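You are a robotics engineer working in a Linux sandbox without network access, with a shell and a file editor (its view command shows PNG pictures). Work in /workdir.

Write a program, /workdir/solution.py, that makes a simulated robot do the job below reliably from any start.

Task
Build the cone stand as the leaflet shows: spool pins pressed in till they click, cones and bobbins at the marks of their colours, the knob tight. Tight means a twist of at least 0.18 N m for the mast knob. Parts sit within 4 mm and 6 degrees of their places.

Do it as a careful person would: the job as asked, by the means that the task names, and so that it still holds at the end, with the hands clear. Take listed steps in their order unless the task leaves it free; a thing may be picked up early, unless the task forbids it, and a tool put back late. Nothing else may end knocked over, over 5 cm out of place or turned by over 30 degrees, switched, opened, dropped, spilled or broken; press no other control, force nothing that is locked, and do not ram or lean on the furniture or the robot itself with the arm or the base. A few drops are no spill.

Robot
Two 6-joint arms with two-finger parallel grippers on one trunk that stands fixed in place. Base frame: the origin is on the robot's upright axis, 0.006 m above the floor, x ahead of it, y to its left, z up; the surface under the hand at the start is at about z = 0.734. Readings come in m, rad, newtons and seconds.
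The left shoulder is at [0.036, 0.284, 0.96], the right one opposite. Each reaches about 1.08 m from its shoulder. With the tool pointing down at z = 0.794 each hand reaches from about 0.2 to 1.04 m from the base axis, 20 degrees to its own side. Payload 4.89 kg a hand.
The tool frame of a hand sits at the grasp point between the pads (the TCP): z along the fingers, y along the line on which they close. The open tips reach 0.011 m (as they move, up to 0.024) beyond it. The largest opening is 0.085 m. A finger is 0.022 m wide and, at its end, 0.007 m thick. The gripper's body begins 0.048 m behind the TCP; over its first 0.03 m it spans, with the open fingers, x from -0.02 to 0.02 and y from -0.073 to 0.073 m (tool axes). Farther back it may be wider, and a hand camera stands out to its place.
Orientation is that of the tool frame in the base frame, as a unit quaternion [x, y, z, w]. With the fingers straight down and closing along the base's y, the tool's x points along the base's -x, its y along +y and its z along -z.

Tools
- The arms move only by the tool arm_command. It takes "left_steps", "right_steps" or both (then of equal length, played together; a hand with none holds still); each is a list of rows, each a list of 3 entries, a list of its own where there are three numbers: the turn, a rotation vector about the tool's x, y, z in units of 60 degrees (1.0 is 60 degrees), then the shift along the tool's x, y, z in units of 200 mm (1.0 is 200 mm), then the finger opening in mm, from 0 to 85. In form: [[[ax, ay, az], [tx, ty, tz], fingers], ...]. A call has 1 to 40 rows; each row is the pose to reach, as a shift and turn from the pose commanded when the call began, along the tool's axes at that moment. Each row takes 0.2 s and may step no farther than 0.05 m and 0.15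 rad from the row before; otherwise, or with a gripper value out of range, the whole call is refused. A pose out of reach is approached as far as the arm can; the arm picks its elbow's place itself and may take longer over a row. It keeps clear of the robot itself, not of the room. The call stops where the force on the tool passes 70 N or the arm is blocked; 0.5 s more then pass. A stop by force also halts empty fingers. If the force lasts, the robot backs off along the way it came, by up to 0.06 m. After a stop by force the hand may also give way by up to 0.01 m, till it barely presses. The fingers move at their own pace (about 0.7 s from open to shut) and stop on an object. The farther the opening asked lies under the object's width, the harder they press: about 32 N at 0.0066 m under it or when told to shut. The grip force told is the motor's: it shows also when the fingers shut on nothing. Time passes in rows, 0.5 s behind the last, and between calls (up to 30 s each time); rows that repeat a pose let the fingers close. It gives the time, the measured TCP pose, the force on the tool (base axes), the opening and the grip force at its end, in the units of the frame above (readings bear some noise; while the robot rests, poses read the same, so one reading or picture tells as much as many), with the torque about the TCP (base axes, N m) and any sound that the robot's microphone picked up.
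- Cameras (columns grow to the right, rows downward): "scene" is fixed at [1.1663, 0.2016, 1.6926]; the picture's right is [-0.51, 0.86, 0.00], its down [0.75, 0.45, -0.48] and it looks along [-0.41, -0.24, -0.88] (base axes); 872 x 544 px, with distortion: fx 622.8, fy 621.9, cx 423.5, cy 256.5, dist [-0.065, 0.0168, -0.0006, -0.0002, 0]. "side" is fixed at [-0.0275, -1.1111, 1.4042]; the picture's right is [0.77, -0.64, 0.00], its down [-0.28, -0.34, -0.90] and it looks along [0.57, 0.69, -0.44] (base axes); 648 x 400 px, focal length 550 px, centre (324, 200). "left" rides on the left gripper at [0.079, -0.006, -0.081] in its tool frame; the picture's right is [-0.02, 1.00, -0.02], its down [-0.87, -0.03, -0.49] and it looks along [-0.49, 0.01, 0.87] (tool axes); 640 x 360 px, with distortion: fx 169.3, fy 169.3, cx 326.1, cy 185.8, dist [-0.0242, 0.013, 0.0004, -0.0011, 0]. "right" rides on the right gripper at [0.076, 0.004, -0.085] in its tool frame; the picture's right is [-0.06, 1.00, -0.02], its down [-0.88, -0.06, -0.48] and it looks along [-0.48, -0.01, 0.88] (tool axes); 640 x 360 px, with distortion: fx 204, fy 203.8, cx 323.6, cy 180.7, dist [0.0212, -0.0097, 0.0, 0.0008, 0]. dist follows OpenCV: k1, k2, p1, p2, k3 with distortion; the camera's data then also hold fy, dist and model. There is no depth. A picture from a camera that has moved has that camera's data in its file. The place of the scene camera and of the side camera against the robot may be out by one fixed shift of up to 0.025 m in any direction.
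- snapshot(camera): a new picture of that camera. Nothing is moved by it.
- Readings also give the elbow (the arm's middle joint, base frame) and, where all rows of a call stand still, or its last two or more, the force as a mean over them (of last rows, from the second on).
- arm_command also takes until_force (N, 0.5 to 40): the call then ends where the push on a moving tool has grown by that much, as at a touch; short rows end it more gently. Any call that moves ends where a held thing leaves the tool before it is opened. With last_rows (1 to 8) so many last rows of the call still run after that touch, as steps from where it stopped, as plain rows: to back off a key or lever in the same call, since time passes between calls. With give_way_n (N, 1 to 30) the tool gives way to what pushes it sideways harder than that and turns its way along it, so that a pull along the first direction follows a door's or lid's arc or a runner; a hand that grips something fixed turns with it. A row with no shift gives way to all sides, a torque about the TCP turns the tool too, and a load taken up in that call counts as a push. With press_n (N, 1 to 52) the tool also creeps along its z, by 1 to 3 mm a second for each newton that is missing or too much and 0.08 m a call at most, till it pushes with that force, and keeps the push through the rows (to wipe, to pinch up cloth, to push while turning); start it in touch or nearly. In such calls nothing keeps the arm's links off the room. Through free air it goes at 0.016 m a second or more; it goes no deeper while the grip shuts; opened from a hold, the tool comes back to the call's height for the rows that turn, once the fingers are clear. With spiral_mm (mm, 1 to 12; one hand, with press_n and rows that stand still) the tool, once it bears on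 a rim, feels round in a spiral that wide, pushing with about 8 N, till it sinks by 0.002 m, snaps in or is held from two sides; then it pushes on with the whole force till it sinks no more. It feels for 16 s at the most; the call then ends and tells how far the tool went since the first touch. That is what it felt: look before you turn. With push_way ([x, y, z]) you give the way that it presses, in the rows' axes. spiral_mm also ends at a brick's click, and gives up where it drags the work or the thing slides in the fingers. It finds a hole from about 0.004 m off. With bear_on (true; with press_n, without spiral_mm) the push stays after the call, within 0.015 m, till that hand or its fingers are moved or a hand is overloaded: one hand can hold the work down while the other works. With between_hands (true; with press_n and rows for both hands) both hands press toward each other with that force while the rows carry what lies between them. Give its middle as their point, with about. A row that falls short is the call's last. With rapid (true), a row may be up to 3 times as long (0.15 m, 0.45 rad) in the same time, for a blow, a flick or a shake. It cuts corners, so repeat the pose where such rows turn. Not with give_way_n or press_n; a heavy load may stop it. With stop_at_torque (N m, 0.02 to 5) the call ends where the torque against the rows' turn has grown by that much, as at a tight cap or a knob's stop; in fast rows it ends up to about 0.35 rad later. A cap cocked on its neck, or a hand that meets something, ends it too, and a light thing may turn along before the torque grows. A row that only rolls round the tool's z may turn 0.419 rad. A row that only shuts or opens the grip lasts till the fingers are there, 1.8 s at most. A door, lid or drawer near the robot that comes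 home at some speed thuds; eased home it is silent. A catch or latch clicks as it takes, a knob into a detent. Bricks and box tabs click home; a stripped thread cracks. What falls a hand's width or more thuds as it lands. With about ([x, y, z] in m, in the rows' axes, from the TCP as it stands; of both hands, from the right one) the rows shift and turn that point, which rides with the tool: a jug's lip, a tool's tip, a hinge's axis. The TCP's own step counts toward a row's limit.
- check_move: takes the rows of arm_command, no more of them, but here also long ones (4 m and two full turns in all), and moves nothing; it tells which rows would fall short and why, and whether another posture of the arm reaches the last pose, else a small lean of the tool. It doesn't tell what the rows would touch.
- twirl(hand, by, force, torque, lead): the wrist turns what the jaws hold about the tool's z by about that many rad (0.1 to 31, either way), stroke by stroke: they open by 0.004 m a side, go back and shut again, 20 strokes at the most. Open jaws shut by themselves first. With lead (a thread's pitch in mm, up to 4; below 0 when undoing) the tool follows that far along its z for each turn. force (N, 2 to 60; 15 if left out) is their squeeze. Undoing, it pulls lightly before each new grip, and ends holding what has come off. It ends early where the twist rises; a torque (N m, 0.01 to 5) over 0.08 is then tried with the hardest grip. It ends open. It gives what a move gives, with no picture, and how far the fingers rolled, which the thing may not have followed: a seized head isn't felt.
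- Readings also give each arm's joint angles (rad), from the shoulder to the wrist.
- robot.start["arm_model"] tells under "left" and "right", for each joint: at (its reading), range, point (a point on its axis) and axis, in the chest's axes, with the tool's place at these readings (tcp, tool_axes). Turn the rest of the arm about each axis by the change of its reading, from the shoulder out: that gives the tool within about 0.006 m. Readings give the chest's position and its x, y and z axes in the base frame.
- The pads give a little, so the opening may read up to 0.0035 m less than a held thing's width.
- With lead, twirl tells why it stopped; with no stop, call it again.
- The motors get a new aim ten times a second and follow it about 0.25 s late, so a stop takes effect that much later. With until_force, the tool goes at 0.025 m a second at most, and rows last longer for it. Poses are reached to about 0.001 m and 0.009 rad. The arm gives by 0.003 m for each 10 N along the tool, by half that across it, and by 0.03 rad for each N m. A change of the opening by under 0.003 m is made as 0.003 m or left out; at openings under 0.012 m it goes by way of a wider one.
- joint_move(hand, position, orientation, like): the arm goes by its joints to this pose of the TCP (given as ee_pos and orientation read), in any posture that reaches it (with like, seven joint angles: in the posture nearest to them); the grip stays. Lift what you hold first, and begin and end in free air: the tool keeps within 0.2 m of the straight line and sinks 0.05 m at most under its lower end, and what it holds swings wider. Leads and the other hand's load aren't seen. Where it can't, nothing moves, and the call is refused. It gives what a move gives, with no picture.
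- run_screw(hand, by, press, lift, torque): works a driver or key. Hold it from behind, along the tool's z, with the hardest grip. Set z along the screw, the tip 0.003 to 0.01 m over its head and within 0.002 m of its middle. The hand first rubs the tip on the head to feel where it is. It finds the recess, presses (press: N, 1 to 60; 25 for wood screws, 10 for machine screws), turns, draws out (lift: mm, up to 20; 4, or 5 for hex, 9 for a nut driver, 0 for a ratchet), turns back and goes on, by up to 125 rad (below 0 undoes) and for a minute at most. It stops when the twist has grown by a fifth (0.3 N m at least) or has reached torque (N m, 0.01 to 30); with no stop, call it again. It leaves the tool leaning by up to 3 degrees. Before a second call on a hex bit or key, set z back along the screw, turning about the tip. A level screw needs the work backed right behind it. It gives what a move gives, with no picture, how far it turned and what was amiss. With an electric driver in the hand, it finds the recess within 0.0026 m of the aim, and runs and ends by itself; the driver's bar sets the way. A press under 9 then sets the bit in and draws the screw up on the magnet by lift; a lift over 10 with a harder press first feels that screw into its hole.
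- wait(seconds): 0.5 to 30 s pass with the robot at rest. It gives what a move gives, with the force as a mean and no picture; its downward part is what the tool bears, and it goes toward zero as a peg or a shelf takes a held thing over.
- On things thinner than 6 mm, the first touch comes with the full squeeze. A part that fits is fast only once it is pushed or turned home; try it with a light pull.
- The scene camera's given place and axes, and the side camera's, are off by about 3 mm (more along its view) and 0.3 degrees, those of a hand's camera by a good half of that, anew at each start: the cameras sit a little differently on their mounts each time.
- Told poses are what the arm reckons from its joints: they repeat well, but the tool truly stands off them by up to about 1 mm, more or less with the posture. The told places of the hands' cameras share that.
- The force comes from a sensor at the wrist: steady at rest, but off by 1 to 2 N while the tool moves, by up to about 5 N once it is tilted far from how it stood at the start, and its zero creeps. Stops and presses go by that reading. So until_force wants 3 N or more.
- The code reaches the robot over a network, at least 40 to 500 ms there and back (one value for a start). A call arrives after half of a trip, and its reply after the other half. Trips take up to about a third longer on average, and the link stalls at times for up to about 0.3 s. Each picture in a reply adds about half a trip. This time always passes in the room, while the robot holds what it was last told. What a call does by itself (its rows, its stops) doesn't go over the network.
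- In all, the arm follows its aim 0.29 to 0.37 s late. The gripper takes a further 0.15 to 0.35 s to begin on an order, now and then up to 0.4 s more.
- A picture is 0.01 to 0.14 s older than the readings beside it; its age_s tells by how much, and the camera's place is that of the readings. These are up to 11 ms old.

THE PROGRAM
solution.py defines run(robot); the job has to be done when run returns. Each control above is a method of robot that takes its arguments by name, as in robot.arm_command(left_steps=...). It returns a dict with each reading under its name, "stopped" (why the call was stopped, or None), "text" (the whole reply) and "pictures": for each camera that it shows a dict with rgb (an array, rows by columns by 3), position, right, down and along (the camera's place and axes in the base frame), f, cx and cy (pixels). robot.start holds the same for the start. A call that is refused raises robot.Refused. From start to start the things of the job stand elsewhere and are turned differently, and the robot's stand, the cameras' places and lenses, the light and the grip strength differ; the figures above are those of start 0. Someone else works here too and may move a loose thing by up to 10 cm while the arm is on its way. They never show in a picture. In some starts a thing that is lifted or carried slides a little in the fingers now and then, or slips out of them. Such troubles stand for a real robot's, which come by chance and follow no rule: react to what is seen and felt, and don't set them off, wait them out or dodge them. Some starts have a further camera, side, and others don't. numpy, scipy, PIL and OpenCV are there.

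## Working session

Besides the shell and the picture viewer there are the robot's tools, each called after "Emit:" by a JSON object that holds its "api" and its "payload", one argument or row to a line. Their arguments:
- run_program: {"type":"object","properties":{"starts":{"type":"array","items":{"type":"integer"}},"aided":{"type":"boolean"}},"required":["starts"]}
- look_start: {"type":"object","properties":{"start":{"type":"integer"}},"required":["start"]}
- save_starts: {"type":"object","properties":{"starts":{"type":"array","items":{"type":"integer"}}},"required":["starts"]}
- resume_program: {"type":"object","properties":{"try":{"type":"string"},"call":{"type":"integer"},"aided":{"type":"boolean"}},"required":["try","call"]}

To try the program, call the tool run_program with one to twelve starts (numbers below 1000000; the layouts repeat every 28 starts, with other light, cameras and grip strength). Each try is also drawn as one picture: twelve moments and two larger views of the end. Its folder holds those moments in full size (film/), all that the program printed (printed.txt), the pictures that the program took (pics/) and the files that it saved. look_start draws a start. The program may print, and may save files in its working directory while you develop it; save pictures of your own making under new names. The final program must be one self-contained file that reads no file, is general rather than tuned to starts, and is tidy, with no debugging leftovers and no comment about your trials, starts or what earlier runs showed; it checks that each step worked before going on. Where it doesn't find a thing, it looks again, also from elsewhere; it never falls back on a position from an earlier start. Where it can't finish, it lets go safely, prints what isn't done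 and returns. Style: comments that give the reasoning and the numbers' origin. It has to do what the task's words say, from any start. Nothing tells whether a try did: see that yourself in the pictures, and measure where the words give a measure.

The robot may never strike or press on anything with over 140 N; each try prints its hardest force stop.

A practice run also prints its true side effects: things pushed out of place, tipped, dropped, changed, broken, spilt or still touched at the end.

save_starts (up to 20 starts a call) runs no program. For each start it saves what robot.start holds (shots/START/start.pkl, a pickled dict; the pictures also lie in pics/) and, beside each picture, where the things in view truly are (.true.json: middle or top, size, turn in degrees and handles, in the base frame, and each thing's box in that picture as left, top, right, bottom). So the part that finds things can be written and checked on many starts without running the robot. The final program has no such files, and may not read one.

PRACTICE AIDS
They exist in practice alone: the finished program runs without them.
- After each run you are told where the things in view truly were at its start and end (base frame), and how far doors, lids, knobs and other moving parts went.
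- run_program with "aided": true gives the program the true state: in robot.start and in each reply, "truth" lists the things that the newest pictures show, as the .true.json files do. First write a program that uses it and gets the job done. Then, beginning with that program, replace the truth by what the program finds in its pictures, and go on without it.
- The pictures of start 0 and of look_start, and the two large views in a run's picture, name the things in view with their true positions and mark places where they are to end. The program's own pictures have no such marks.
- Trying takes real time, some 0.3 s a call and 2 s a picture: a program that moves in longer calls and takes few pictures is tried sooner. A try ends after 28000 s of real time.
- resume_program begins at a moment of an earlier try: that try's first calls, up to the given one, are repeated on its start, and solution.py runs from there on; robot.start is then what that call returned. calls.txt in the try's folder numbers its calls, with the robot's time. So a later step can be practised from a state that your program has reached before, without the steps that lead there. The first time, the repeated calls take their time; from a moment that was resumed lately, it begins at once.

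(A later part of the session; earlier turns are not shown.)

```bash
cd /workdir && cat dev/src/d_body.py
```

```text
# ---------------------------------------------------------------- the robot's body
# A hand's pose is the row (x, y, z, yaw, lean). The fingers always close along a level line.
# At yaw 0 and lean 0 they point down, with the camera on the robot's side; a lean tips them
# about the closing line towards the yaw's direction.

def tool_axes(poses):
    yaw, lean = poses[..., 3], poses[..., 4, None]
    ahead = np.stack([np.cos(yaw), np.sin(yaw), 0 * yaw], -1)
    return np.stack([-np.cos(lean) * ahead - np.sin(lean) * UP, np.cross(UP, ahead),
                     np.sin(lean) * ahead - np.cos(lean) * UP], -1)


def tool_frame(pose):
    result = frame(pose[:3])
    result[:3, :3] = tool_axes(pose)
    return result


def tool_pose(frames, pivot=(0, 0, 0)):
    """The nearest poses to tool frames that leave the pivot, a point of the tool, where it is."""
    yaw = np.arctan2(-frames[..., 0, 1], frames[..., 1, 1])
    lean = np.arctan2(frames[..., 0, 2] * np.cos(yaw) + frames[..., 1, 2] * np.sin(yaw), -frames[..., 2, 2])
    poses = np.concatenate([frames[..., :3, 3], np.stack([yaw, lean], -1)], -1)
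    poses[..., :3] += (frames[..., :3, :3] - tool_axes(poses)) @ np.array(pivot, float)
    return poses


def shifted(pose, by):
    return pose + np.r_[by, 0, 0]


def raised(pose, by):
    return shifted(pose, by * UP)


def carried(poses, points):
    """Points of the tool in the base frame, as (pose, point, 3)."""
    return points @ np.swapaxes(tool_axes(poses), 1, 2) + poses[:, None, :3]


def tip_length(opening):
    """How far the tips reach beyond the TCP: 11 mm when open, 24 mm when shut, on 57 mm links."""
    return 24.3 - 57.15 + np.sqrt(57.15 ** 2 - (opening / 2 - 5.2) ** 2)


def finger_solids(opening, tip=None):
    """The two pads, the two linkages and the palm, as outlined in the scene camera's pictures."""
    y, tip, shut = opening / 2, tip or tip_length(opening), 1 - opening / 85

    def prism(half_x, side, outline):
        return Solid([(x, side * across, z) for across, z in outline for x in (-half_x, half_x)])

    pad = [(y, tip), (y + 7.5, tip), (y + 14, tip - 20), (y + 14, tip - 38), (y, tip - 38)]
    links = [(y + 1, tip - 38), (y + 14, tip - 38), (y + 32, tip - 46), (68 - 7 * shut, 27 * shut - 92),
             (30, -90), (6, -78), (y + 1, tip - 46)]
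    palm = [oblong(20, 18, -63), oblong(20, 42, -80), circle(38, -95, count=12), circle(38, -142, count=12)]
    return [prism(11, 1, pad), prism(11, -1, pad), prism(19.5, 1, links), prism(19.5, -1, links), Solid(np.vstack(palm))]


def pad_edges(opening):
    """What the hand's camera shows of the pads: 22 x 37.5 mm, 1.2 mm of dark rubber on a light plate."""
    pads, tip = Shape(spacing=1), tip_length(opening)
    for side in (-1, 1):
        face, seam, back = side * (opening / 2 + np.array([0, 1.25, 6.45]))
        pads.line((-11, face, tip - 30), (-11, face, tip - 6)).line((-6, face, tip), (6, face, tip))
        pads.line((11, seam, tip - 36), (11, seam, tip - 6)).line((11, back, tip - 36), (11, back, tip - 14))
        pads.line((11, seam, tip - 37.5), (11, back, tip - 37.5))
    return pads


def skin(solids, spacing):
    """Points all over the solids' surfaces, about that far apart."""
    points = []
    for solid in solids:
        for triangle in solid.corners[ConvexHull(solid.corners).simplices]:
            count = int(2 * norm(np.ptp(triangle, axis=0)) / spacing) + 1
            i, j = np.triu_indices(count + 1)
            points.append(np.c_[i, j - i, count - j] @ triangle / count)
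    points = np.vstack(points)
    points = points[np.unique(np.round(points / spacing), axis=0, return_index=True)[1]]
    return np.vstack([points] + [solid.corners for solid in solids])


class Limb:
    """An arm's measures, from the start's arm model: what it reaches and what room it takes."""

    # The links' housings lie within this distance of the lines between the joints.
    GIRTH = 52

    def __init__(self, start, side):
        model = start["arm_model"][side]
        joints, axes = 1000 * np.array(model["point"]), np.array(model["axis"])
        self.side = side
        self.shoulder = 1000 * np.array(start["chest position"]) + joints[0]
        self.upper = norm(np.cross(joints[3] - joints[1], axes[1]))
        self.fore = norm(joints[4] - joints[3])
        self.offset = (joints[5] - joints[0]) @ axes[1]
        self.wrist = abs((joints[6] - joints[5]) @ axes[5])
        self.tool = abs((1000 * np.array(model["tcp"]) - joints[5]) @ axes[6])
        self.roll_limit = model["range"][6][1]
        self.mount = inv(told_tool(start, side)) @ told_camera(start["pictures"][side])
        housing = apply(self.mount, np.vstack([oblong(15, 15, 0), oblong(15, 15, -26)]))
        bracket = np.vstack([housing[4:], oblong(5, 15, -115, (35, 0)), oblong(5, 15, -142, (35, 0))])
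        plug = np.vstack([oblong(14, 20, z, (-44, 0)) for z in (-130, -85)])
        self.fittings = skin([Solid(housing), Solid(bracket), Solid(plug)], 9)

    @lru_cache(maxsize=None)
    def hand_points(self, opening, shut_to):
        """Points on the pads, as long as they get while shutting, and points on the rest of the hand."""
        solids = finger_solids(opening, tip_length(shut_to))
        return skin(solids[:2], 5), np.vstack([skin(solids[2:], 9), self.fittings])

    def posture(self, poses):
        """For each pose: the reach to spare in mm, the last joint's angle, and the joints from the hand up."""
        axes = tool_axes(poses)
        hand = poses[:, :3] - self.tool * axes[..., 2]
        out = hand - self.shoulder
        swing = np.arctan2(out[:, 1], out[:, 0]) - np.arcsin(np.clip(self.offset / norm(out[:, :2], axis=1), -1, 1))
        across = np.c_[-np.sin(swing), np.cos(swing), 0 * swing]
        ahead = unit(np.cross(axes[..., 2], across))
        wrist = hand - self.wrist * ahead
        span = wrist - self.offset * across - self.shoulder
        length = norm(span, axis=1, keepdims=True)
        along = (length ** 2 + self.upper ** 2 - self.fore ** 2) / (2 * length)
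        rise = np.sqrt(np.maximum(self.upper ** 2 - along ** 2, 0))
        elbow = self.shoulder + (along * span + rise * np.cross(span, across)) / length
        roll = np.arctan2((ahead * axes[..., 1]).sum(1), -(ahead * axes[..., 0]).sum(1))
        joints = [hand + 90 * axes[..., 2], hand, wrist, self.shoulder + span, elbow]
        return self.upper + self.fore - length[:, 0], roll, joints

    def reaches(self, poses, spare=10):
        """Also rules out fingers that point along the elbow's axis, where the wrist locks, or back at the forearm."""
        left, roll, (fingers, hand, wrist, cuff, _) = self.posture(poses)
        sideways = (unit(fingers - hand) * unit(wrist - cuff)).sum(1)
        return (left > spare) & (abs(roll) < self.roll_limit - 0.06) & (abs(sideways) < 0.88) & (unit(wrist - hand)[:, 2] < 0.8)

    def bones(self, poses):
        """Points along the wrist's and the forearm's middle lines, which run on 20 mm past each joint."""
        joints = self.posture(poses)[2]
        return np.concatenate([np.linspace(start - 20 * unit(end - start), end + 20 * unit(end - start), count, axis=1)
                               for start, end, count in zip(joints, joints[1:], (5, 5, 6, 12))], 1)

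    def unwound(self, poses):
        """The same poses with the yaw on the turn that the last joint can take."""
        out = poses[..., :3] - self.tool * tool_axes(poses)[..., 2] - self.shoulder
        swing = np.arctan2(out[..., 1], out[..., 0]) - self.offset / norm(out[..., :2], axis=-1)
        poses = poses.copy()
        poses[..., 3] = swing + wrap(poses[..., 3] - swing)
        return poses

    def drawn_in(self, poses):
        """The same poses, pulled towards the shoulder where they are out of reach."""
        poses = poses.copy()
        for _ in range(4):
            short = np.maximum(7 - self.posture(poses)[0], 0)
            poses[:, :2] += short[:, None] * unit(self.shoulder[:2] - poses[:, :2])
        return poses


def told_tool(reply, side):
    return frame(1000 * np.array(reply[side + "_ee_pos"]), Rotation.from_quat(reply[side + "_orientation"]).as_rotvec())


def told_camera(picture):
    axes = np.array([picture["right"], picture["down"], picture["along"]]).T
    return frame(1000 * np.array(picture["position"]), Rotation.from_matrix(axes).as_rotvec())


def straight(start, end, stride=40.0):
    """Poses from start (left out) to end, within a row's limits of 50 mm and 0.15 rad."""
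    count = int(max(norm(end[:3] - start[:3]) / stride, norm(end[3:] - start[3:]) / 0.13)) + 1
    return np.linspace(start, end, count + 1)[1:]


class Arm(Limb):
    """Moves one arm and takes its camera's pictures."""

    def __init__(self, robot, side):
        super().__init__(robot.start, side)
        self.robot, self.reading = robot, robot.start
        self.opening = 85
        self.held = self.grip = None
        self.clicked = False
        # Where the pads and the camera truly are against their told frames; see Scene.calibrate.
        self.pad_error, self.camera_error = np.eye(4), np.eye(4)
        # At rest the hand is in front of its own shoulder, short of the table and of the other arm's way.
        self.rest = np.r_[self.shoulder + (360, 0, 80), 0, 0]

    @property
    def frame(self):
        return told_tool(self.reading, self.side) @ self.pad_error

    @property
    def pose(self):
        return self.unwound(tool_pose(self.frame))

    @property
    def width(self):
        return 1000 * self.reading[self.side + "_gripper_width"]

    @property
    def torque(self):
        return np.array(self.reading[self.side + "_torque"])

    def command(self, steps, **options):
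        """Plays frames given in the tool's present one. True if the call ended early."""
        steps = [self.pad_error @ step @ inv(self.pad_error) for step in steps]
        rows = [[(Rotation.from_matrix(step[:3, :3]).as_rotvec() / (60 * DEG)).tolist(),
                 (step[:3, 3] / 200).tolist(), float(self.opening)] for step in steps]
        try:
            self.reading = self.robot.arm_command(**{self.side + "_steps": rows}, **options)
        except self.robot.Refused as refusal:
            raise Setback(f"a move was refused: {refusal}") from refusal
        stopped = self.reading["stopped"] or ""
        self.clicked |= "snap" in str(self.reading.get("heard"))
        if self.held and ("left the tool" in stopped or self.width < 3):
            part, self.held = self.held, None
            part.attach(None)
            part.lost = True
            raise Setback(f"the {part} slipped out of the fingers")
        if stopped and not options:
            raise Setback(f"the {self.side} arm was stopped: {stopped}")
        return bool(stopped)

    def move(self, poses, **options):
        """Goes through poses, one a row, reckoned from the measured pose so that errors don't add up."""
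        # 22 rows keep a call's whole turn under half a revolution.
        for first in range(0, len(poses), 22):
            if self.command([inv(self.frame) @ tool_frame(pose) for pose in poses[first:first + 22]], **options):
                return True
        return False

    def go(self, pose):
        self.move([*straight(self.pose, pose, 25), pose])

    def lift(self, by):
        self.go(self.drawn_in(raised(self.pose, by)[None])[0])

    def feel(self, stops, goal, force, pace):
        """Pauses at each of the stops, then nears a goal by pace mm a row. True if it met that much force.

        Plain calls land some 0.4 mm off at random; calls that watch the force don't, so they also serve for fine aim.
        """
        poses = [self.pose]
        for stop in stops:
            poses += [*straight(poses[-1], stop, 20), stop]
        return self.command([inv(self.frame) @ tool_frame(pose) for pose in [*poses[1:], *straight(poses[-1], goal, pace)]],
                            until_force=force)

    def fingers(self, opening):
        if opening != self.opening:
            self.opening = opening
            self.command([np.eye(4)] * 2)

    def look(self, wide=False):
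        """A picture; for a wide one empty fingers open out of the way."""
        if wide and not self.held:
            self.fingers(85)
        picture = self.robot.snapshot(camera=self.side)["pictures"][self.side]
        hand = [solid.moved(self.frame) for solid in finger_solids(self.width)]
        return View(picture, told_camera(picture) @ self.camera_error, self.side, hand, self.frame)
```

```bash
cd /workdir && cat dev/src/e_scene.py dev/src/f_plan.py
```

```text
# ---------------------------------------------------------------- what is where

# What there is to find, large and plain things first, as they hide and resemble the small ones.
INVENTORY = [("foot", None), ("leaflet", None), ("rack", "wood"), ("mast", None), *[("pin", None)] * 4,
             *[("cone", colour) for colour in ("red", "yellow", "green", "blue")], ("bar", None),
             ("cradle", "wood"), *[("holder", None)] * 4, ("knob", "orange"), ("bobbin", "pink"),
             ("bobbin", "purple"), ("carton", "teal")]
# The parts in the leaflet's order. For each: how far above its seat it first meets what it goes onto or
# into; how near it has to get to count as threaded in (the knob then stands on its thread's start); and
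# how far aside it may be and still slip in, by its play and chamfers.
ENTRIES = {"bobbin": (21, 11, 1.0), "pin": (16, 13, 2.0), "holder": (59, 25, 2.0), "cone": (55, 12, 3.0),
           "mast": (30, 14, 1.0), "bar": (25, 5, 0.9), "knob": (13, 9.5, 1.0)}
# The turn after which a thing looks the same again; things not listed are round.
PERIODS = {"foot": 360, "rack": 360, "leaflet": 360, "bar": 180, "cradle": 180, "mast": 180}
# How things may stand, as (lift in mm, pitch and spin in degrees): the bar on its cradle, the mast on the rack's plate.
STANDING = {"bar": [(0, 0, 0), (0, 3, 0), (14, 0, 0), (0, 6, 0)], "mast": [(4.5, 0, 0), (0, 0, 0)]}
# How parts come to lie after a fall, as (pitch, spin): cone and holder rest on their two widest rims.
FALLEN = {"bobbin": [(90, 0)], "knob": [(90, 0)], "pin": [(90, 0)], "mast": [(90, 90), (90, 0)],
          "holder": [(112, 0), (180, 0)], "cone": [(95.5, 0), (180, 0)]}
# All of the table that the arms can get at, and a strip behind it for what they might bump into.
WORK_AREA = np.array([(450.0, -800.0), (1200.0, 760.0)])
BACKDROP = np.array([(0.0, 0.0), (180.0, 0.0)])
# A sighting's merit is over 0.55 where a thing truly is, and about 0.3 after a fit to mere clutter.
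FOUND, GONE = 0.46, 0.33

Sighting = namedtuple("Sighting", "merit share frame")


class Thing:
    """A thing and where it is believed to be: on the table, or relative to a parent thing or arm."""

    def __init__(self, kind, colour, shape):
        self.kind, self.colour, self.shape = kind, colour, shape
        self.parent, self.local = None, None
        self.lost, self.alarms = True, 0
        # Held or just dropped: its frame then marks no obstacle.
        self.airborne = False

    def __str__(self):
        return f"{self.colour} {self.kind}" if self.kind in ("cone", "bobbin") else self.kind

    @property
    def frame(self):
        return self.parent.frame @ self.local if self.parent else self.local

    @frame.setter
    def frame(self, pose):
        self.local = inv(self.parent.frame) @ pose if self.parent else pose

    def attach(self, parent, pose=None):
        """Puts the thing at a pose; without one it is let go where it is, and falls."""
        self.airborne = pose is None or isinstance(parent, Arm)
        pose = self.frame if pose is None else pose
        self.parent = parent
        self.frame = pose

    @property
    def middle(self):
        return apply(self.frame, self.shape.height / 2 * UP)

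    @property
    def solids(self):
        return [solid.moved(self.frame) for solid in self.shape.solids]


def upright(pose):
    return tilt(pose) < 30 * DEG


def resting(shape, z, pitch, spin):
    """The frame of a shape that rests at a height with its middle over the origin."""
    pose = frame(turn=(0, pitch * DEG, 0)) @ frame(-shape.height / 2 * UP, spin * DEG * UP)
    return frame((z - apply(pose, shape.corners)[:, 2].min()) * UP) @ pose


def extent(shape, pose):
    """How far a shape reaches out from its middle, seen from above."""
    return norm((apply(pose, shape.corners) - apply(pose, shape.height / 2 * UP))[:, :2], axis=1).max()


def freedom(thing, pose, span, propped=False):
    """How far a thing that is believed to be within span mm may be off in x, y, z, yaw, roll and pitch."""
    turn = span / max(extent(thing.shape, pose), 20)
    # The bar may lie on its cradle with one end or both, and a fallen part on anything.
    lift, slope = (span, turn) if propped or thing.kind == "bar" else (0.1, 1e-4)
    return span, span, lift, turn if thing.kind in PERIODS or not upright(pose) else 1e-4, slope, slope


class Seat:
    """Where a part belongs: a frame on a base thing, or without a base a spot on the table."""

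    def __init__(self, kind, base, local, scale=1.0, colour=None):
        self.kind, self.colour, self.base, self.local = kind, colour, base, local
        self.depth, self.threaded = scale * np.array(ENTRIES[kind][:2]) if base else (0, 12)
        self.part = None

    def frame(self, rise=0.0):
        """The part's frame when it is that far short of home."""
        return frame(rise * UP) @ (self.base.frame @ self.local if self.base else self.local)

    def takes(self, thing):
        return thing.kind == self.kind and self.colour in (None, thing.colour)

    def holds(self, pose):
        """Whether a part at this frame is in the seat, well inside the task's 4 mm and 6 degrees."""
        off = inv(self.frame()) @ pose
        askew = abs(wrap(heading(off), np.pi)) if self.kind in PERIODS else 0
        return norm(off[:2, 3]) < 3 and abs(off[2, 3]) < self.threaded and max(tilt(off), askew) < 5 * DEG


class Scene:
    """The things on the table, kept up to date from the pictures."""

    def __init__(self):
        self.table = self.scale = self.foot = None
        self.things, self.seats, self.first_views = [], [], []
        # How many mm the views may disagree by, until the cameras are calibrated.
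        self.play = 1.5

    def all(self, kind):
        return [thing for thing in self.things if thing.kind == kind]

    def known(self, but=()):
        return [thing for thing in self.things if not thing.lost and thing not in but]

    def loose(self):
        return [thing for thing in self.known([seat.part for seat in self.seats]) if thing.kind in ENTRIES]

    def blockers(self, thing):
        return [solid for other in self.known([thing]) if other.kind != "carton" for solid in other.solids]

    def sight(self, thing, views, span, pose=None, shape=None):
        """Fits a thing to the views within span (mm, or all six freedoms) of a pose, by default its own."""
        pose, shape = thing.frame if pose is None else pose, shape or thing.shape
        blockers = self.blockers(thing)
        if not len(shape.lines):
            return Sighting(likeness(shape, pose, thing.colour, views, blockers), len(views), pose)
        spread = freedom(thing, pose, span) if np.isscalar(span) else span
        match = fit(shape, lambda values, _: nudged(pose, values), spread, views, blockers,
                    play=self.play if len(views) > 1 else 0.05)
        refined = nudged(pose, match.values)
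        alike = likeness(shape, refined, thing.colour, views, blockers)
        # The spots add a little to the edges' score, but without any likeness the edges count for nothing.
        return Sighting((match.score + 0.4 * min(alike, 0.5)) * np.clip(alike / 0.12, 0, 1), match.share, refined)

    def discover(self, views):
        """Finds the foot, from it the table's height and the kit's scale, and then all the rest."""
        sweep, nominal, found = Sweep(views), foot_shape(1), []
        # The task gives the table at 734 mm, give or take 10, and sizes that differ by some percent.
        for scale, z in itertools.product((0.96, 1.04), (732, 744)):
            for pose in sweep.candidates(WORK_AREA, foot_shape(scale), None, frame(z * UP), np.arange(90) * 4 * DEG, 3):
                match = fit(nominal, lambda values, _: nudged(pose, values[:4]) @ zoom(scale + values[4]),
                            (3, 3, 5, 0.03, 0.025), views, play=self.play)
                found.append((match.score * min(match.share / 2, 1), nudged(pose, match.values[:4]), scale + match.values[4]))
        score, pose, self.scale = max(found, key=lambda entry: entry[0])
        if score < GONE:
            raise Setback("the foot is not to be seen")
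        self.table = pose[2, 3]
        self.things = [Thing(kind, colour, shapes_of(kind, self.scale)[0]) for kind, colour in INVENTORY]
        self.foot = self.things[0]
        self.foot.frame, self.foot.lost = pose, False
        self.find_lost(views, sweep, everywhere=True)
        self.first_views = views

    def find_lost(self, views, sweep, everywhere):
        """Gives each lost thing the best place in these views that no known thing takes up."""
        guesses = {}
        for fallen, thing in itertools.product((False, True), self.things):
            if not thing.lost:
                continue
            area = self.area_for(thing, everywhere)
            sort = thing.kind, thing.colour, area.tobytes(), fallen
            if sort not in guesses:
                rated = (self.fallen_guesses if fallen else self.standing_guesses)(thing, views, sweep, area)
                guesses[sort] = [entry[1:] for entry in sorted(rated, key=lambda entry: -entry[0])]
            for shape, pose, parent in guesses[sort]:
                # A place that a thing found meanwhile has taken is hidden by that thing.
                if self.sight(thing, views, 0.1, pose, shape).share > 0.6:
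                    unmoved = thing.local is not None and norm((pose - thing.frame)[:3, 3]) < 3
                    thing.shape, thing.lost, thing.alarms = shape, False, (thing.alarms + 1) * unmoved
                    thing.attach(parent, pose)
                    break

    def area_for(self, thing, everywhere):
        rack, = self.all("rack")
        if thing.local is None and thing.kind == "mast" and not rack.lost:
            return apply(rack.frame, self.scale * np.array(RACK_MAST))[:2] + np.array([[-70.0], [70.0]])
        if thing.local is None or everywhere:
            return WORK_AREA + BACKDROP * (thing.kind in ("leaflet", "carton"))
        # A co-worker moves things by up to 100 mm.
        return thing.middle[:2] + (130 + max(thing.shape.radius, thing.shape.height)) * np.array([[-1], [1]])

    def sightings(self, thing, views, sweep, area, shape, rest, period, count):
        """The good sightings of a shape that rests in a given way. A step of yaw moves its far end by 7 mm."""
        yaws = np.arange(-period / 2 * DEG, period / 2 * DEG, min(7 / extent(shape, rest), 0.3))
        blockers = self.blockers(thing)
        for pose in sweep.candidates(area, shape, thing.colour, rest, yaws, count):
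            if likeness(shape, pose, thing.colour, views, blockers) > 0.06:
                seen = self.sight(thing, views, 3, pose, shape)
                if not upright(rest) and seen.merit > GONE:
                    propped = self.sight(thing, views, freedom(thing, pose, 4, propped=True), seen.frame)
                    seen = propped if propped.merit > seen.merit + 0.08 else seen
                if seen.merit > FOUND and seen.share > 1:
                    yield seen._replace(merit=seen.merit + 0.03 * min(seen.share, 4))

    def standing_guesses(self, thing, views, sweep, area):
        """Where the views show such a thing upright, as (merit, shape, frame, parent)."""
        rack, = self.all("rack")
        if thing.kind == "pin" and not rack.lost:
            # Bright steel hardly shows from afar, so at first the rack's holes are taken to be filled.
            for slot in RACK_PINS:
                pose = rack.frame @ frame(self.scale * np.array(slot))
                if thing.local is None or self.sight(thing, views, 0.7, pose).merit > GONE:
                    yield 2, thing.shape, pose, rack
        if thing.local is not None:
            # It may have stayed where it was, or have fallen into its seat.
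            for pose in [thing.frame] + [seat.frame(3) for seat in self.seats if seat.takes(thing) and not seat.part]:
                seen = self.sight(thing, views, freedom(thing, pose, 3, propped=thing.kind in ENTRIES), pose)
                if seen.merit > FOUND and seen.share > 0.6:
                    yield seen.merit, thing.shape, seen.frame, None
        if thing.kind != "pin" or thing.local is not None:
            for shape, (lift, *angles) in itertools.product(shapes_of(thing.kind, self.scale), STANDING.get(thing.kind, [(0, 0, 0)])):
                # The leaflet faces the robot.
                period = 90 if thing.kind == "leaflet" else 360 if angles[0] else PERIODS.get(thing.kind, 1)
                for seen in self.sightings(thing, views, sweep, area, shape, resting(shape, self.table + lift, *angles), period, 12):
                    yield seen.merit, shape, seen.frame, None

    def fallen_guesses(self, thing, views, sweep, area):
        """The same for a part that lies on another face, on the table or on the foot's plate."""
        rests = FALLEN.get(thing.kind, [])
        plate = PLATE_TOP * self.scale
        for lift, angles in [*itertools.product((0, plate / 2, plate), rests)] + [(plate, (0, 0))] * bool(rests):
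            rest = resting(thing.shape, self.table + lift, *angles)
            for seen in self.sightings(thing, views, sweep, area, thing.shape, rest, 360 if angles[0] % 180 else 1, 6):
                # Edges that the first pictures showed there already are part of something else.
                before = self.sight(thing, self.first_views, 1, seen.frame).merit if thing.local is not None else 0
                if seen.merit > before + 0.2:
                    yield seen.merit, thing.shape, seen.frame, None

    def calibrate(self, arms, views):
        """Finds how each camera truly sits, from the foot seen all round and from the pads in the pictures.

        The told places are off by some 2 mm, more than the fits of the kit allow.
        """
        def place(values, view):
            own = values[5:].reshape(2, 9)[[arm.side for arm in arms].index(view.side)]
            error = view.camera @ inv(frame(own[:3], own[3:6])) @ inv(view.camera)
            return error @ frame(own[6:]) @ nudged(self.foot.frame, values[:4]) @ zoom(self.scale + values[4])

        # The foot's pose and scale; then for each arm the camera's shift and turn and the arm's own error.
        spread = (3, 3, 3, 0.01, 0.01) + (1.7, 1.7, 2.2, 0.003, 0.003, 0.003, 0.4, 0.4, 0.4) * 2
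        values = fit(foot_shape(1), place, spread, views, self.blockers(self.foot), roam=0.4, rounds=4).values
        self.foot.frame = nudged(self.foot.frame, values[:4])
        for arm, own in zip(arms, values[5:].reshape(2, 9)):
            arm.camera_error = frame(own[:3], own[3:6])
            its_views = [view for view in views if view.side == arm.side]
            for view in its_views:
                view.camera = view.camera @ arm.camera_error
            pads = fit(pad_edges(arm.width), lambda shift, view: view.tool @ frame(shift), (1.5, 1.5, 1.5),
                       [view.without_hand() for view in its_views], play=0.1)
            arm.pad_error = frame(pads.values)
        scale, self.scale, self.table, self.play = self.scale, self.scale + values[4], self.table + values[2], 0.4
        for thing in self.things:
            thing.shape = shapes_of(thing.kind, self.scale)[shapes_of(thing.kind, scale).index(thing.shape)]
        for thing in self.known([self.foot]):
            if thing.parent:
                thing.local[:3, 3] *= self.scale / scale
            else:
                thing.frame = self.sight(thing, views, 2, frame(values[2] * UP) @ thing.frame).frame

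    def refresh(self, view):
        """Marks as lost what should be in plain view in a picture and isn't, or fits far better a little aside.

        After two false alarms a thing is taken to be merely hard to see.
        """
        for thing in self.known():
            if thing.parent or thing.kind == "carton" or thing.alarms >= 2 or norm(thing.middle - view.eye) > 420:
                continue
            seen = self.sight(thing, [view], 0.7)
            if seen.share > (0.25 if thing is self.foot else 0.6) and seen.merit < FOUND + 0.1:
                thing.lost = seen.merit < GONE or self.sight(thing, [view], 4).merit > seen.merit + 0.2

    def colours_of_marks(self, views, places, radius, colours):
        """Which of the colours each of the foot's marks bears."""
        shapes = [Shape(self.scale).mark(circle(radius, PLATE_TOP, at), paint=1) for at in places]
        table = [[likeness(shape, self.foot.frame, colour, views, self.blockers(self.foot)) for colour in colours]
                 for shape in shapes]
        return [colours[index] for index in linear_sum_assignment(np.array(table), maximize=True)[1]]


# ---------------------------------------------------------------- grips and paths

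BLOCKED = 100.0


class Relief:
    """Height maps of all that stands on the table, widened by several margins.

    Hands come and go straight up and down, so whatever is above the map is clear all the way.
    """

    CELL = 2
    LOW, SIZE = np.array([100, -1100]), (700, 1100)

    def __init__(self, scene, meant=()):
        """The things that are meant to be close to the hand count only with the tightest margin."""
        self.table = scene.table
        standing = [thing for thing in scene.things if thing.local is not None and not thing.airborne]
        others = self.tops([thing for thing in standing if thing not in meant])
        every = np.maximum(others, self.tops([thing for thing in standing if thing in meant]))
        self.maps = [self.widened(every, 4), self.widened(others, 10), self.widened(others, 20)]
        coarse = every.reshape(self.SIZE[0] // 5, 5, -1, 5).max((1, 3))
        self.arm_maps = [self.domed(coarse, Limb.GIRTH + margin) for margin in (8, 30)]

    def tops(self, things):
        heights = np.full(self.SIZE, self.table, np.float32)
        for solid in [solid for thing in things for solid in thing.solids]:
            low, high = (np.clip(self.cells(extreme), 0, self.SIZE)
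                         for extreme in (solid.corners.min(0), solid.corners.max(0) + self.CELL))
            window = np.s_[low[0]:high[0], low[1]:high[1]]
            places = self.LOW + self.CELL * np.moveaxis(np.mgrid[window], 0, -1)
            slope = solid.planes[:, 2] + 1e-9
            crossing = -(places @ solid.planes[:, :2].T + solid.planes[:, 3]) / slope
            top, bottom = crossing[..., slope > 0].min(-1), crossing[..., slope < 0].max(-1)
            heights[window] = np.maximum(heights[window], np.where(top >= bottom, top, 0))
        return heights

    def widened(self, heights, margin):
        size = 2 * margin // self.CELL + 1
        return cv2.dilate(heights, cv2.getStructuringElement(cv2.MORPH_ELLIPSE, (size, size)))

    def domed(self, heights, radius):
        """How low the middle of a ball may come."""
        steps = 5 * self.CELL * np.arange(-9, 10)
        room = radius ** 2 - steps[:, None] ** 2 - steps ** 2
        return ndimage.grey_dilation(heights, footprint=room > 0, structure=np.sqrt(np.maximum(room, 0)))

    def cells(self, points):
        return ((points[..., :2] - self.LOW) / self.CELL + 0.5).astype(int)

    def room(self, points, maps):
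        """For each map and each row of points, by how much the lowest point clears the map."""
        i, j = np.moveaxis(self.cells(points) // (self.SIZE[0] // len(maps[0])), -1, 0)
        index = np.ravel_multi_index((i, j), maps[0].shape, mode="clip")
        return np.array([(points[..., 2] - heights.ravel()[index]).min(-1) for heights in maps]).T

    def arm_cost(self, arm, poses):
        return (self.room(arm.bones(poses), self.arm_maps) < 0) @ (BLOCKED, 0.6)

    def grip_cost(self, arm, poses, grip):
        """The pads may come within a millimetre of what is under them; the rest of the hand wants more room."""
        pads, rest = (self.room(carried(poses, points), self.maps) for points in arm.hand_points(grip.opening, round(grip.width)))
        return ((pads < (0.8, -8, -16)) | (rest < (3, 9, 18))) @ (BLOCKED, 1.2, 0.3) + self.arm_cost(arm, poses)

    def travel_cost(self, arm, poses):
        opening = round(arm.width if arm.held else arm.opening)
        load = [apply(arm.held.local, arm.held.shape.surface)] if arm.held else []
        points = carried(poses, np.vstack([*arm.hand_points(opening, opening), *load]))
        # A co-worker may have put a cone in the way, so it is worth a little to stay above their height.
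        low = points[..., 2].min(1) < self.table + 125
        return (self.room(points, self.maps) < (3, 10, 20)) @ (BLOCKED, 4, 1) + self.arm_cost(arm, poses) + 0.1 * low


def route(relief, arm, goal):
    """The poses that take a hand up, across and down to a goal, at the lowest height that is well clear."""
    start, options = arm.pose, []
    for height in np.arange(max(start[2], goal[2]), max(start[2], goal[2], 1150) + 1, 30):
        corners = [start, raised(start, height - start[2]), raised(goal, height - goal[2]), goal]
        legs = [arm.drawn_in(straight(a, b, 30 if index != 1 else 12)) for index, (a, b) in enumerate(zip(corners, corners[1:]))]
        costs = [relief.travel_cost(arm, leg) for leg in legs]
        # Straight above its ends the way is as clear as they are.
        for cost, leg, end in zip(costs[::2], legs[::2], (start, goal)):
            cost[norm(leg[:, :2] - end[:2], axis=1) < 1] = 0
        options.append((np.concatenate(costs).sum() + height / 300, corners))
        if np.concatenate(costs).sum() == 0:
            break
    cost, corners = min(options, key=lambda option: option[0])
    if cost > BLOCKED:
        raise Setback(f"there is no clear way for the {arm.side} hand")
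    poses = []
    for a, b in zip(corners, corners[1:]):
        if abs(b - a).max() > 0.01:
            # The arm follows 0.3 s late; a pause at each corner keeps it from cutting across.
            poses += [*straight(a, b, 34), b]
    return arm.drawn_in(np.array(poses or [goal]))


Grip = namedtuple("Grip", "frame width opening cost")
# For each kind: the heights of the pads' lowest corner on the part, the best first; the largest
# lean in degrees; and where along or round the part the pads may sit, as (x, y, turn in degrees).
GRIP_CHOICES = {
    "bobbin": ((2,), 36, [(0, 0, 0)]),
    "knob": ((2,), 36, [(0, 0, 0)]),
    "pin": ((45, 35, 54), 60, [(0, 0, 0)]),
    "holder": ((9, 13, 19), 48, [(0, 0, 0)]),
    "cone": ((62, 70, 52), 48, [(0, 0, 0)]),
    "mast": ((125, 105, 140), 60, [(0, 0, 0), (0, 0, 90)]),
    "bar": ((2, 4.5), 42, [(x, 0, 0) for x in (0, -60, 60, -100, 100)]),
    "foot": ((20,), 36, [(*SOCKET, 0)]),
}
# The part's axis crosses the pads this far behind their tips.
PAD_DEPTH = 10
# A hand waits this far above a part or a seat's mouth while it looks.
HOVER = 24


def pad_drop(lean):
    """How far the pads' lowest corner is below the point at which they hold a part; they are 22 mm wide."""
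    return 11 * abs(np.sin(lean)) + PAD_DEPTH * np.cos(lean)


def pad_middle(width):
    return (tip_length(width) - PAD_DEPTH) * UP


@lru_cache(maxsize=None)
def grips_of(kind, scale, fallen=False):
    """The ways to hold a part, each with the tool's frame in the part's."""
    heights, largest, sites = GRIP_CHOICES[kind]
    shape, holds, grips = shapes_of(kind, scale)[0], [], []
    for (rank, height), lean, (x, y, turn) in itertools.product(enumerate(heights), range(-largest, largest + 1, 6), sites):
        # Upright and central grips are the surest. A lean that lowers the camera also spoils its view.
        holds.append((tool_frame(np.array([x * scale, y * scale, height * scale + pad_drop(lean * DEG), turn * DEG, lean * DEG])),
                      3 * (lean / largest) ** 2 + max(lean, 0) / 100 + 0.15 * rank + abs(x) / 10))
    # A lying part is taken with a lean one way and stood up with a lean the other way.
    for height, lean, (pitch, spin), turn in itertools.product(heights, range(-72, 49, 8), FALLEN[kind] if fallen else (), (0, 180)):
        if pitch < 180:
            rest = resting(shape, 0, pitch, spin)
            x, y, z = apply(rest, min(height * scale + PAD_DEPTH, shape.height - 6) * UP)
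            hold = tool_frame(np.array([x, y, max(z, 1.1 + pad_drop(lean * DEG)), turn * DEG, lean * DEG]))
            holds.append((inv(rest) @ hold, (lean / 60) ** 2 + (tool_pose(inv(rest) @ hold)[4] / (60 * DEG)) ** 2))
    for hold, cost in holds:
        x, y, z = apply(inv(hold), shape.surface).T
        width = 2 * abs(y[(abs(x) < 11) & (z < PAD_DEPTH) & (z > PAD_DEPTH - 37)]).max(initial=3.9 * scale)
        grips.append(Grip(hold @ frame(-pad_middle(width)), width, 2 * round(width / 2) + 14, cost))
    return grips


def symmetries(shape, kind):
    """The turns of a part that change nothing; bobbins, knob and pins are also the same at both ends."""
    spins = [frame(turn=spin * DEG * UP) for spin in range(0, 360, PERIODS.get(kind, 15))]
    flip = frame(shape.height * UP, (0, np.pi, 0))
    return np.array(spins + [flip @ spin for spin in spins if kind in ("bobbin", "knob", "pin")])


def headroom(shape, place, pose, grip):
    """The rise that takes the finger tips from a grip to HOVER above the part's top."""
    lowest = apply(tool_frame(pose), pad_middle(grip.width))[2] - pad_drop(pose[4])
    return apply(place, shape.corners)[:, 2].max() - lowest + HOVER


def stations(relief, arm, part, grips, place, depth=0.0):
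    """For each grip, the cost and the hand's pose of the best way to hold a part at a place and rise above it."""
    places = place @ symmetries(part.shape, part.kind)
    costs, best = np.full(len(grips), 2 * BLOCKED), np.zeros((len(grips), 5))
    for index, grip in enumerate(grips):
        frames = places @ grip.frame
        poses = arm.unwound(tool_pose(frames[(abs(frames[:, 2, 1]) < 0.2) & (frames[:, 2, 2] < -0.2)], pad_middle(grip.width)))
        if len(poses):
            rise = max(headroom(part.shape, place, poses[0], grip), depth + HOVER)
            poses = poses[arm.reaches(poses) & arm.reaches(raised(poses, rise))]
        if len(poses):
            spare, roll, _ = arm.posture(raised(poses, rise))
            cost = relief.grip_cost(arm, poses, grip) + np.maximum(30 - spare, 0) / 40 + 0.05 * abs(roll)
            costs[index], best[index] = cost.min(), poses[cost.argmin()]
    return costs, best


def knob_stroke(relief, arms, grips, place):
    """The arm, grip and poses of the best stroke that turns the knob clockwise, seen from above.

    Where the knob is too far for an upright hand, the hand leans and swings round the knob's axis.
    """
    step, options = 7 * DEG, []
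    spins = np.array([frame(turn=spin * UP) for spin in np.arange(0, 2 * np.pi, step)])
    for arm, grip in itertools.product(arms, grips):
        poses = arm.unwound(tool_pose(place @ spins @ grip.frame))
        poses = poses[np.argsort(-poses[:, 3])]
        good = arm.reaches(raised(poses, 10)) & (relief.grip_cost(arm, poses, grip) < 1)
        for span, in ndimage.find_objects(ndimage.label(good)[0]):
            # Each stroke that a revolution takes counts as much as a lean of 20 degrees.
            options.append((2 * np.pi / (np.ptp(poses[span, 3]) + 1e-3) + grip.cost, arm, grip, poses[span]))
    if not options or min(option[0] for option in options) > 15:
        raise Setback("no hand can turn the knob")
    return min(options, key=lambda option: option[0])[1:]


def vantage(relief, arm, target, yaw, lean, distance):
    """A clear pose within reach from which the camera looks at a target past the finger tips."""
    pose = np.r_[target, yaw, lean]
    sight = np.array([-np.sin(16 * DEG), 0, np.cos(16 * DEG)])
    pose[:3] -= tool_axes(pose) @ (arm.mount[:3, 3] + distance * sight)
    poses = arm.drawn_in(np.array([raised(pose, rise) for rise in range(0, 240, 20)]))
    poses = arm.unwound(poses)
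    return poses[np.argmin(np.floor(relief.travel_cost(arm, poses)) + 2 * BLOCKED * ~arm.reaches(poses, 0))]
```

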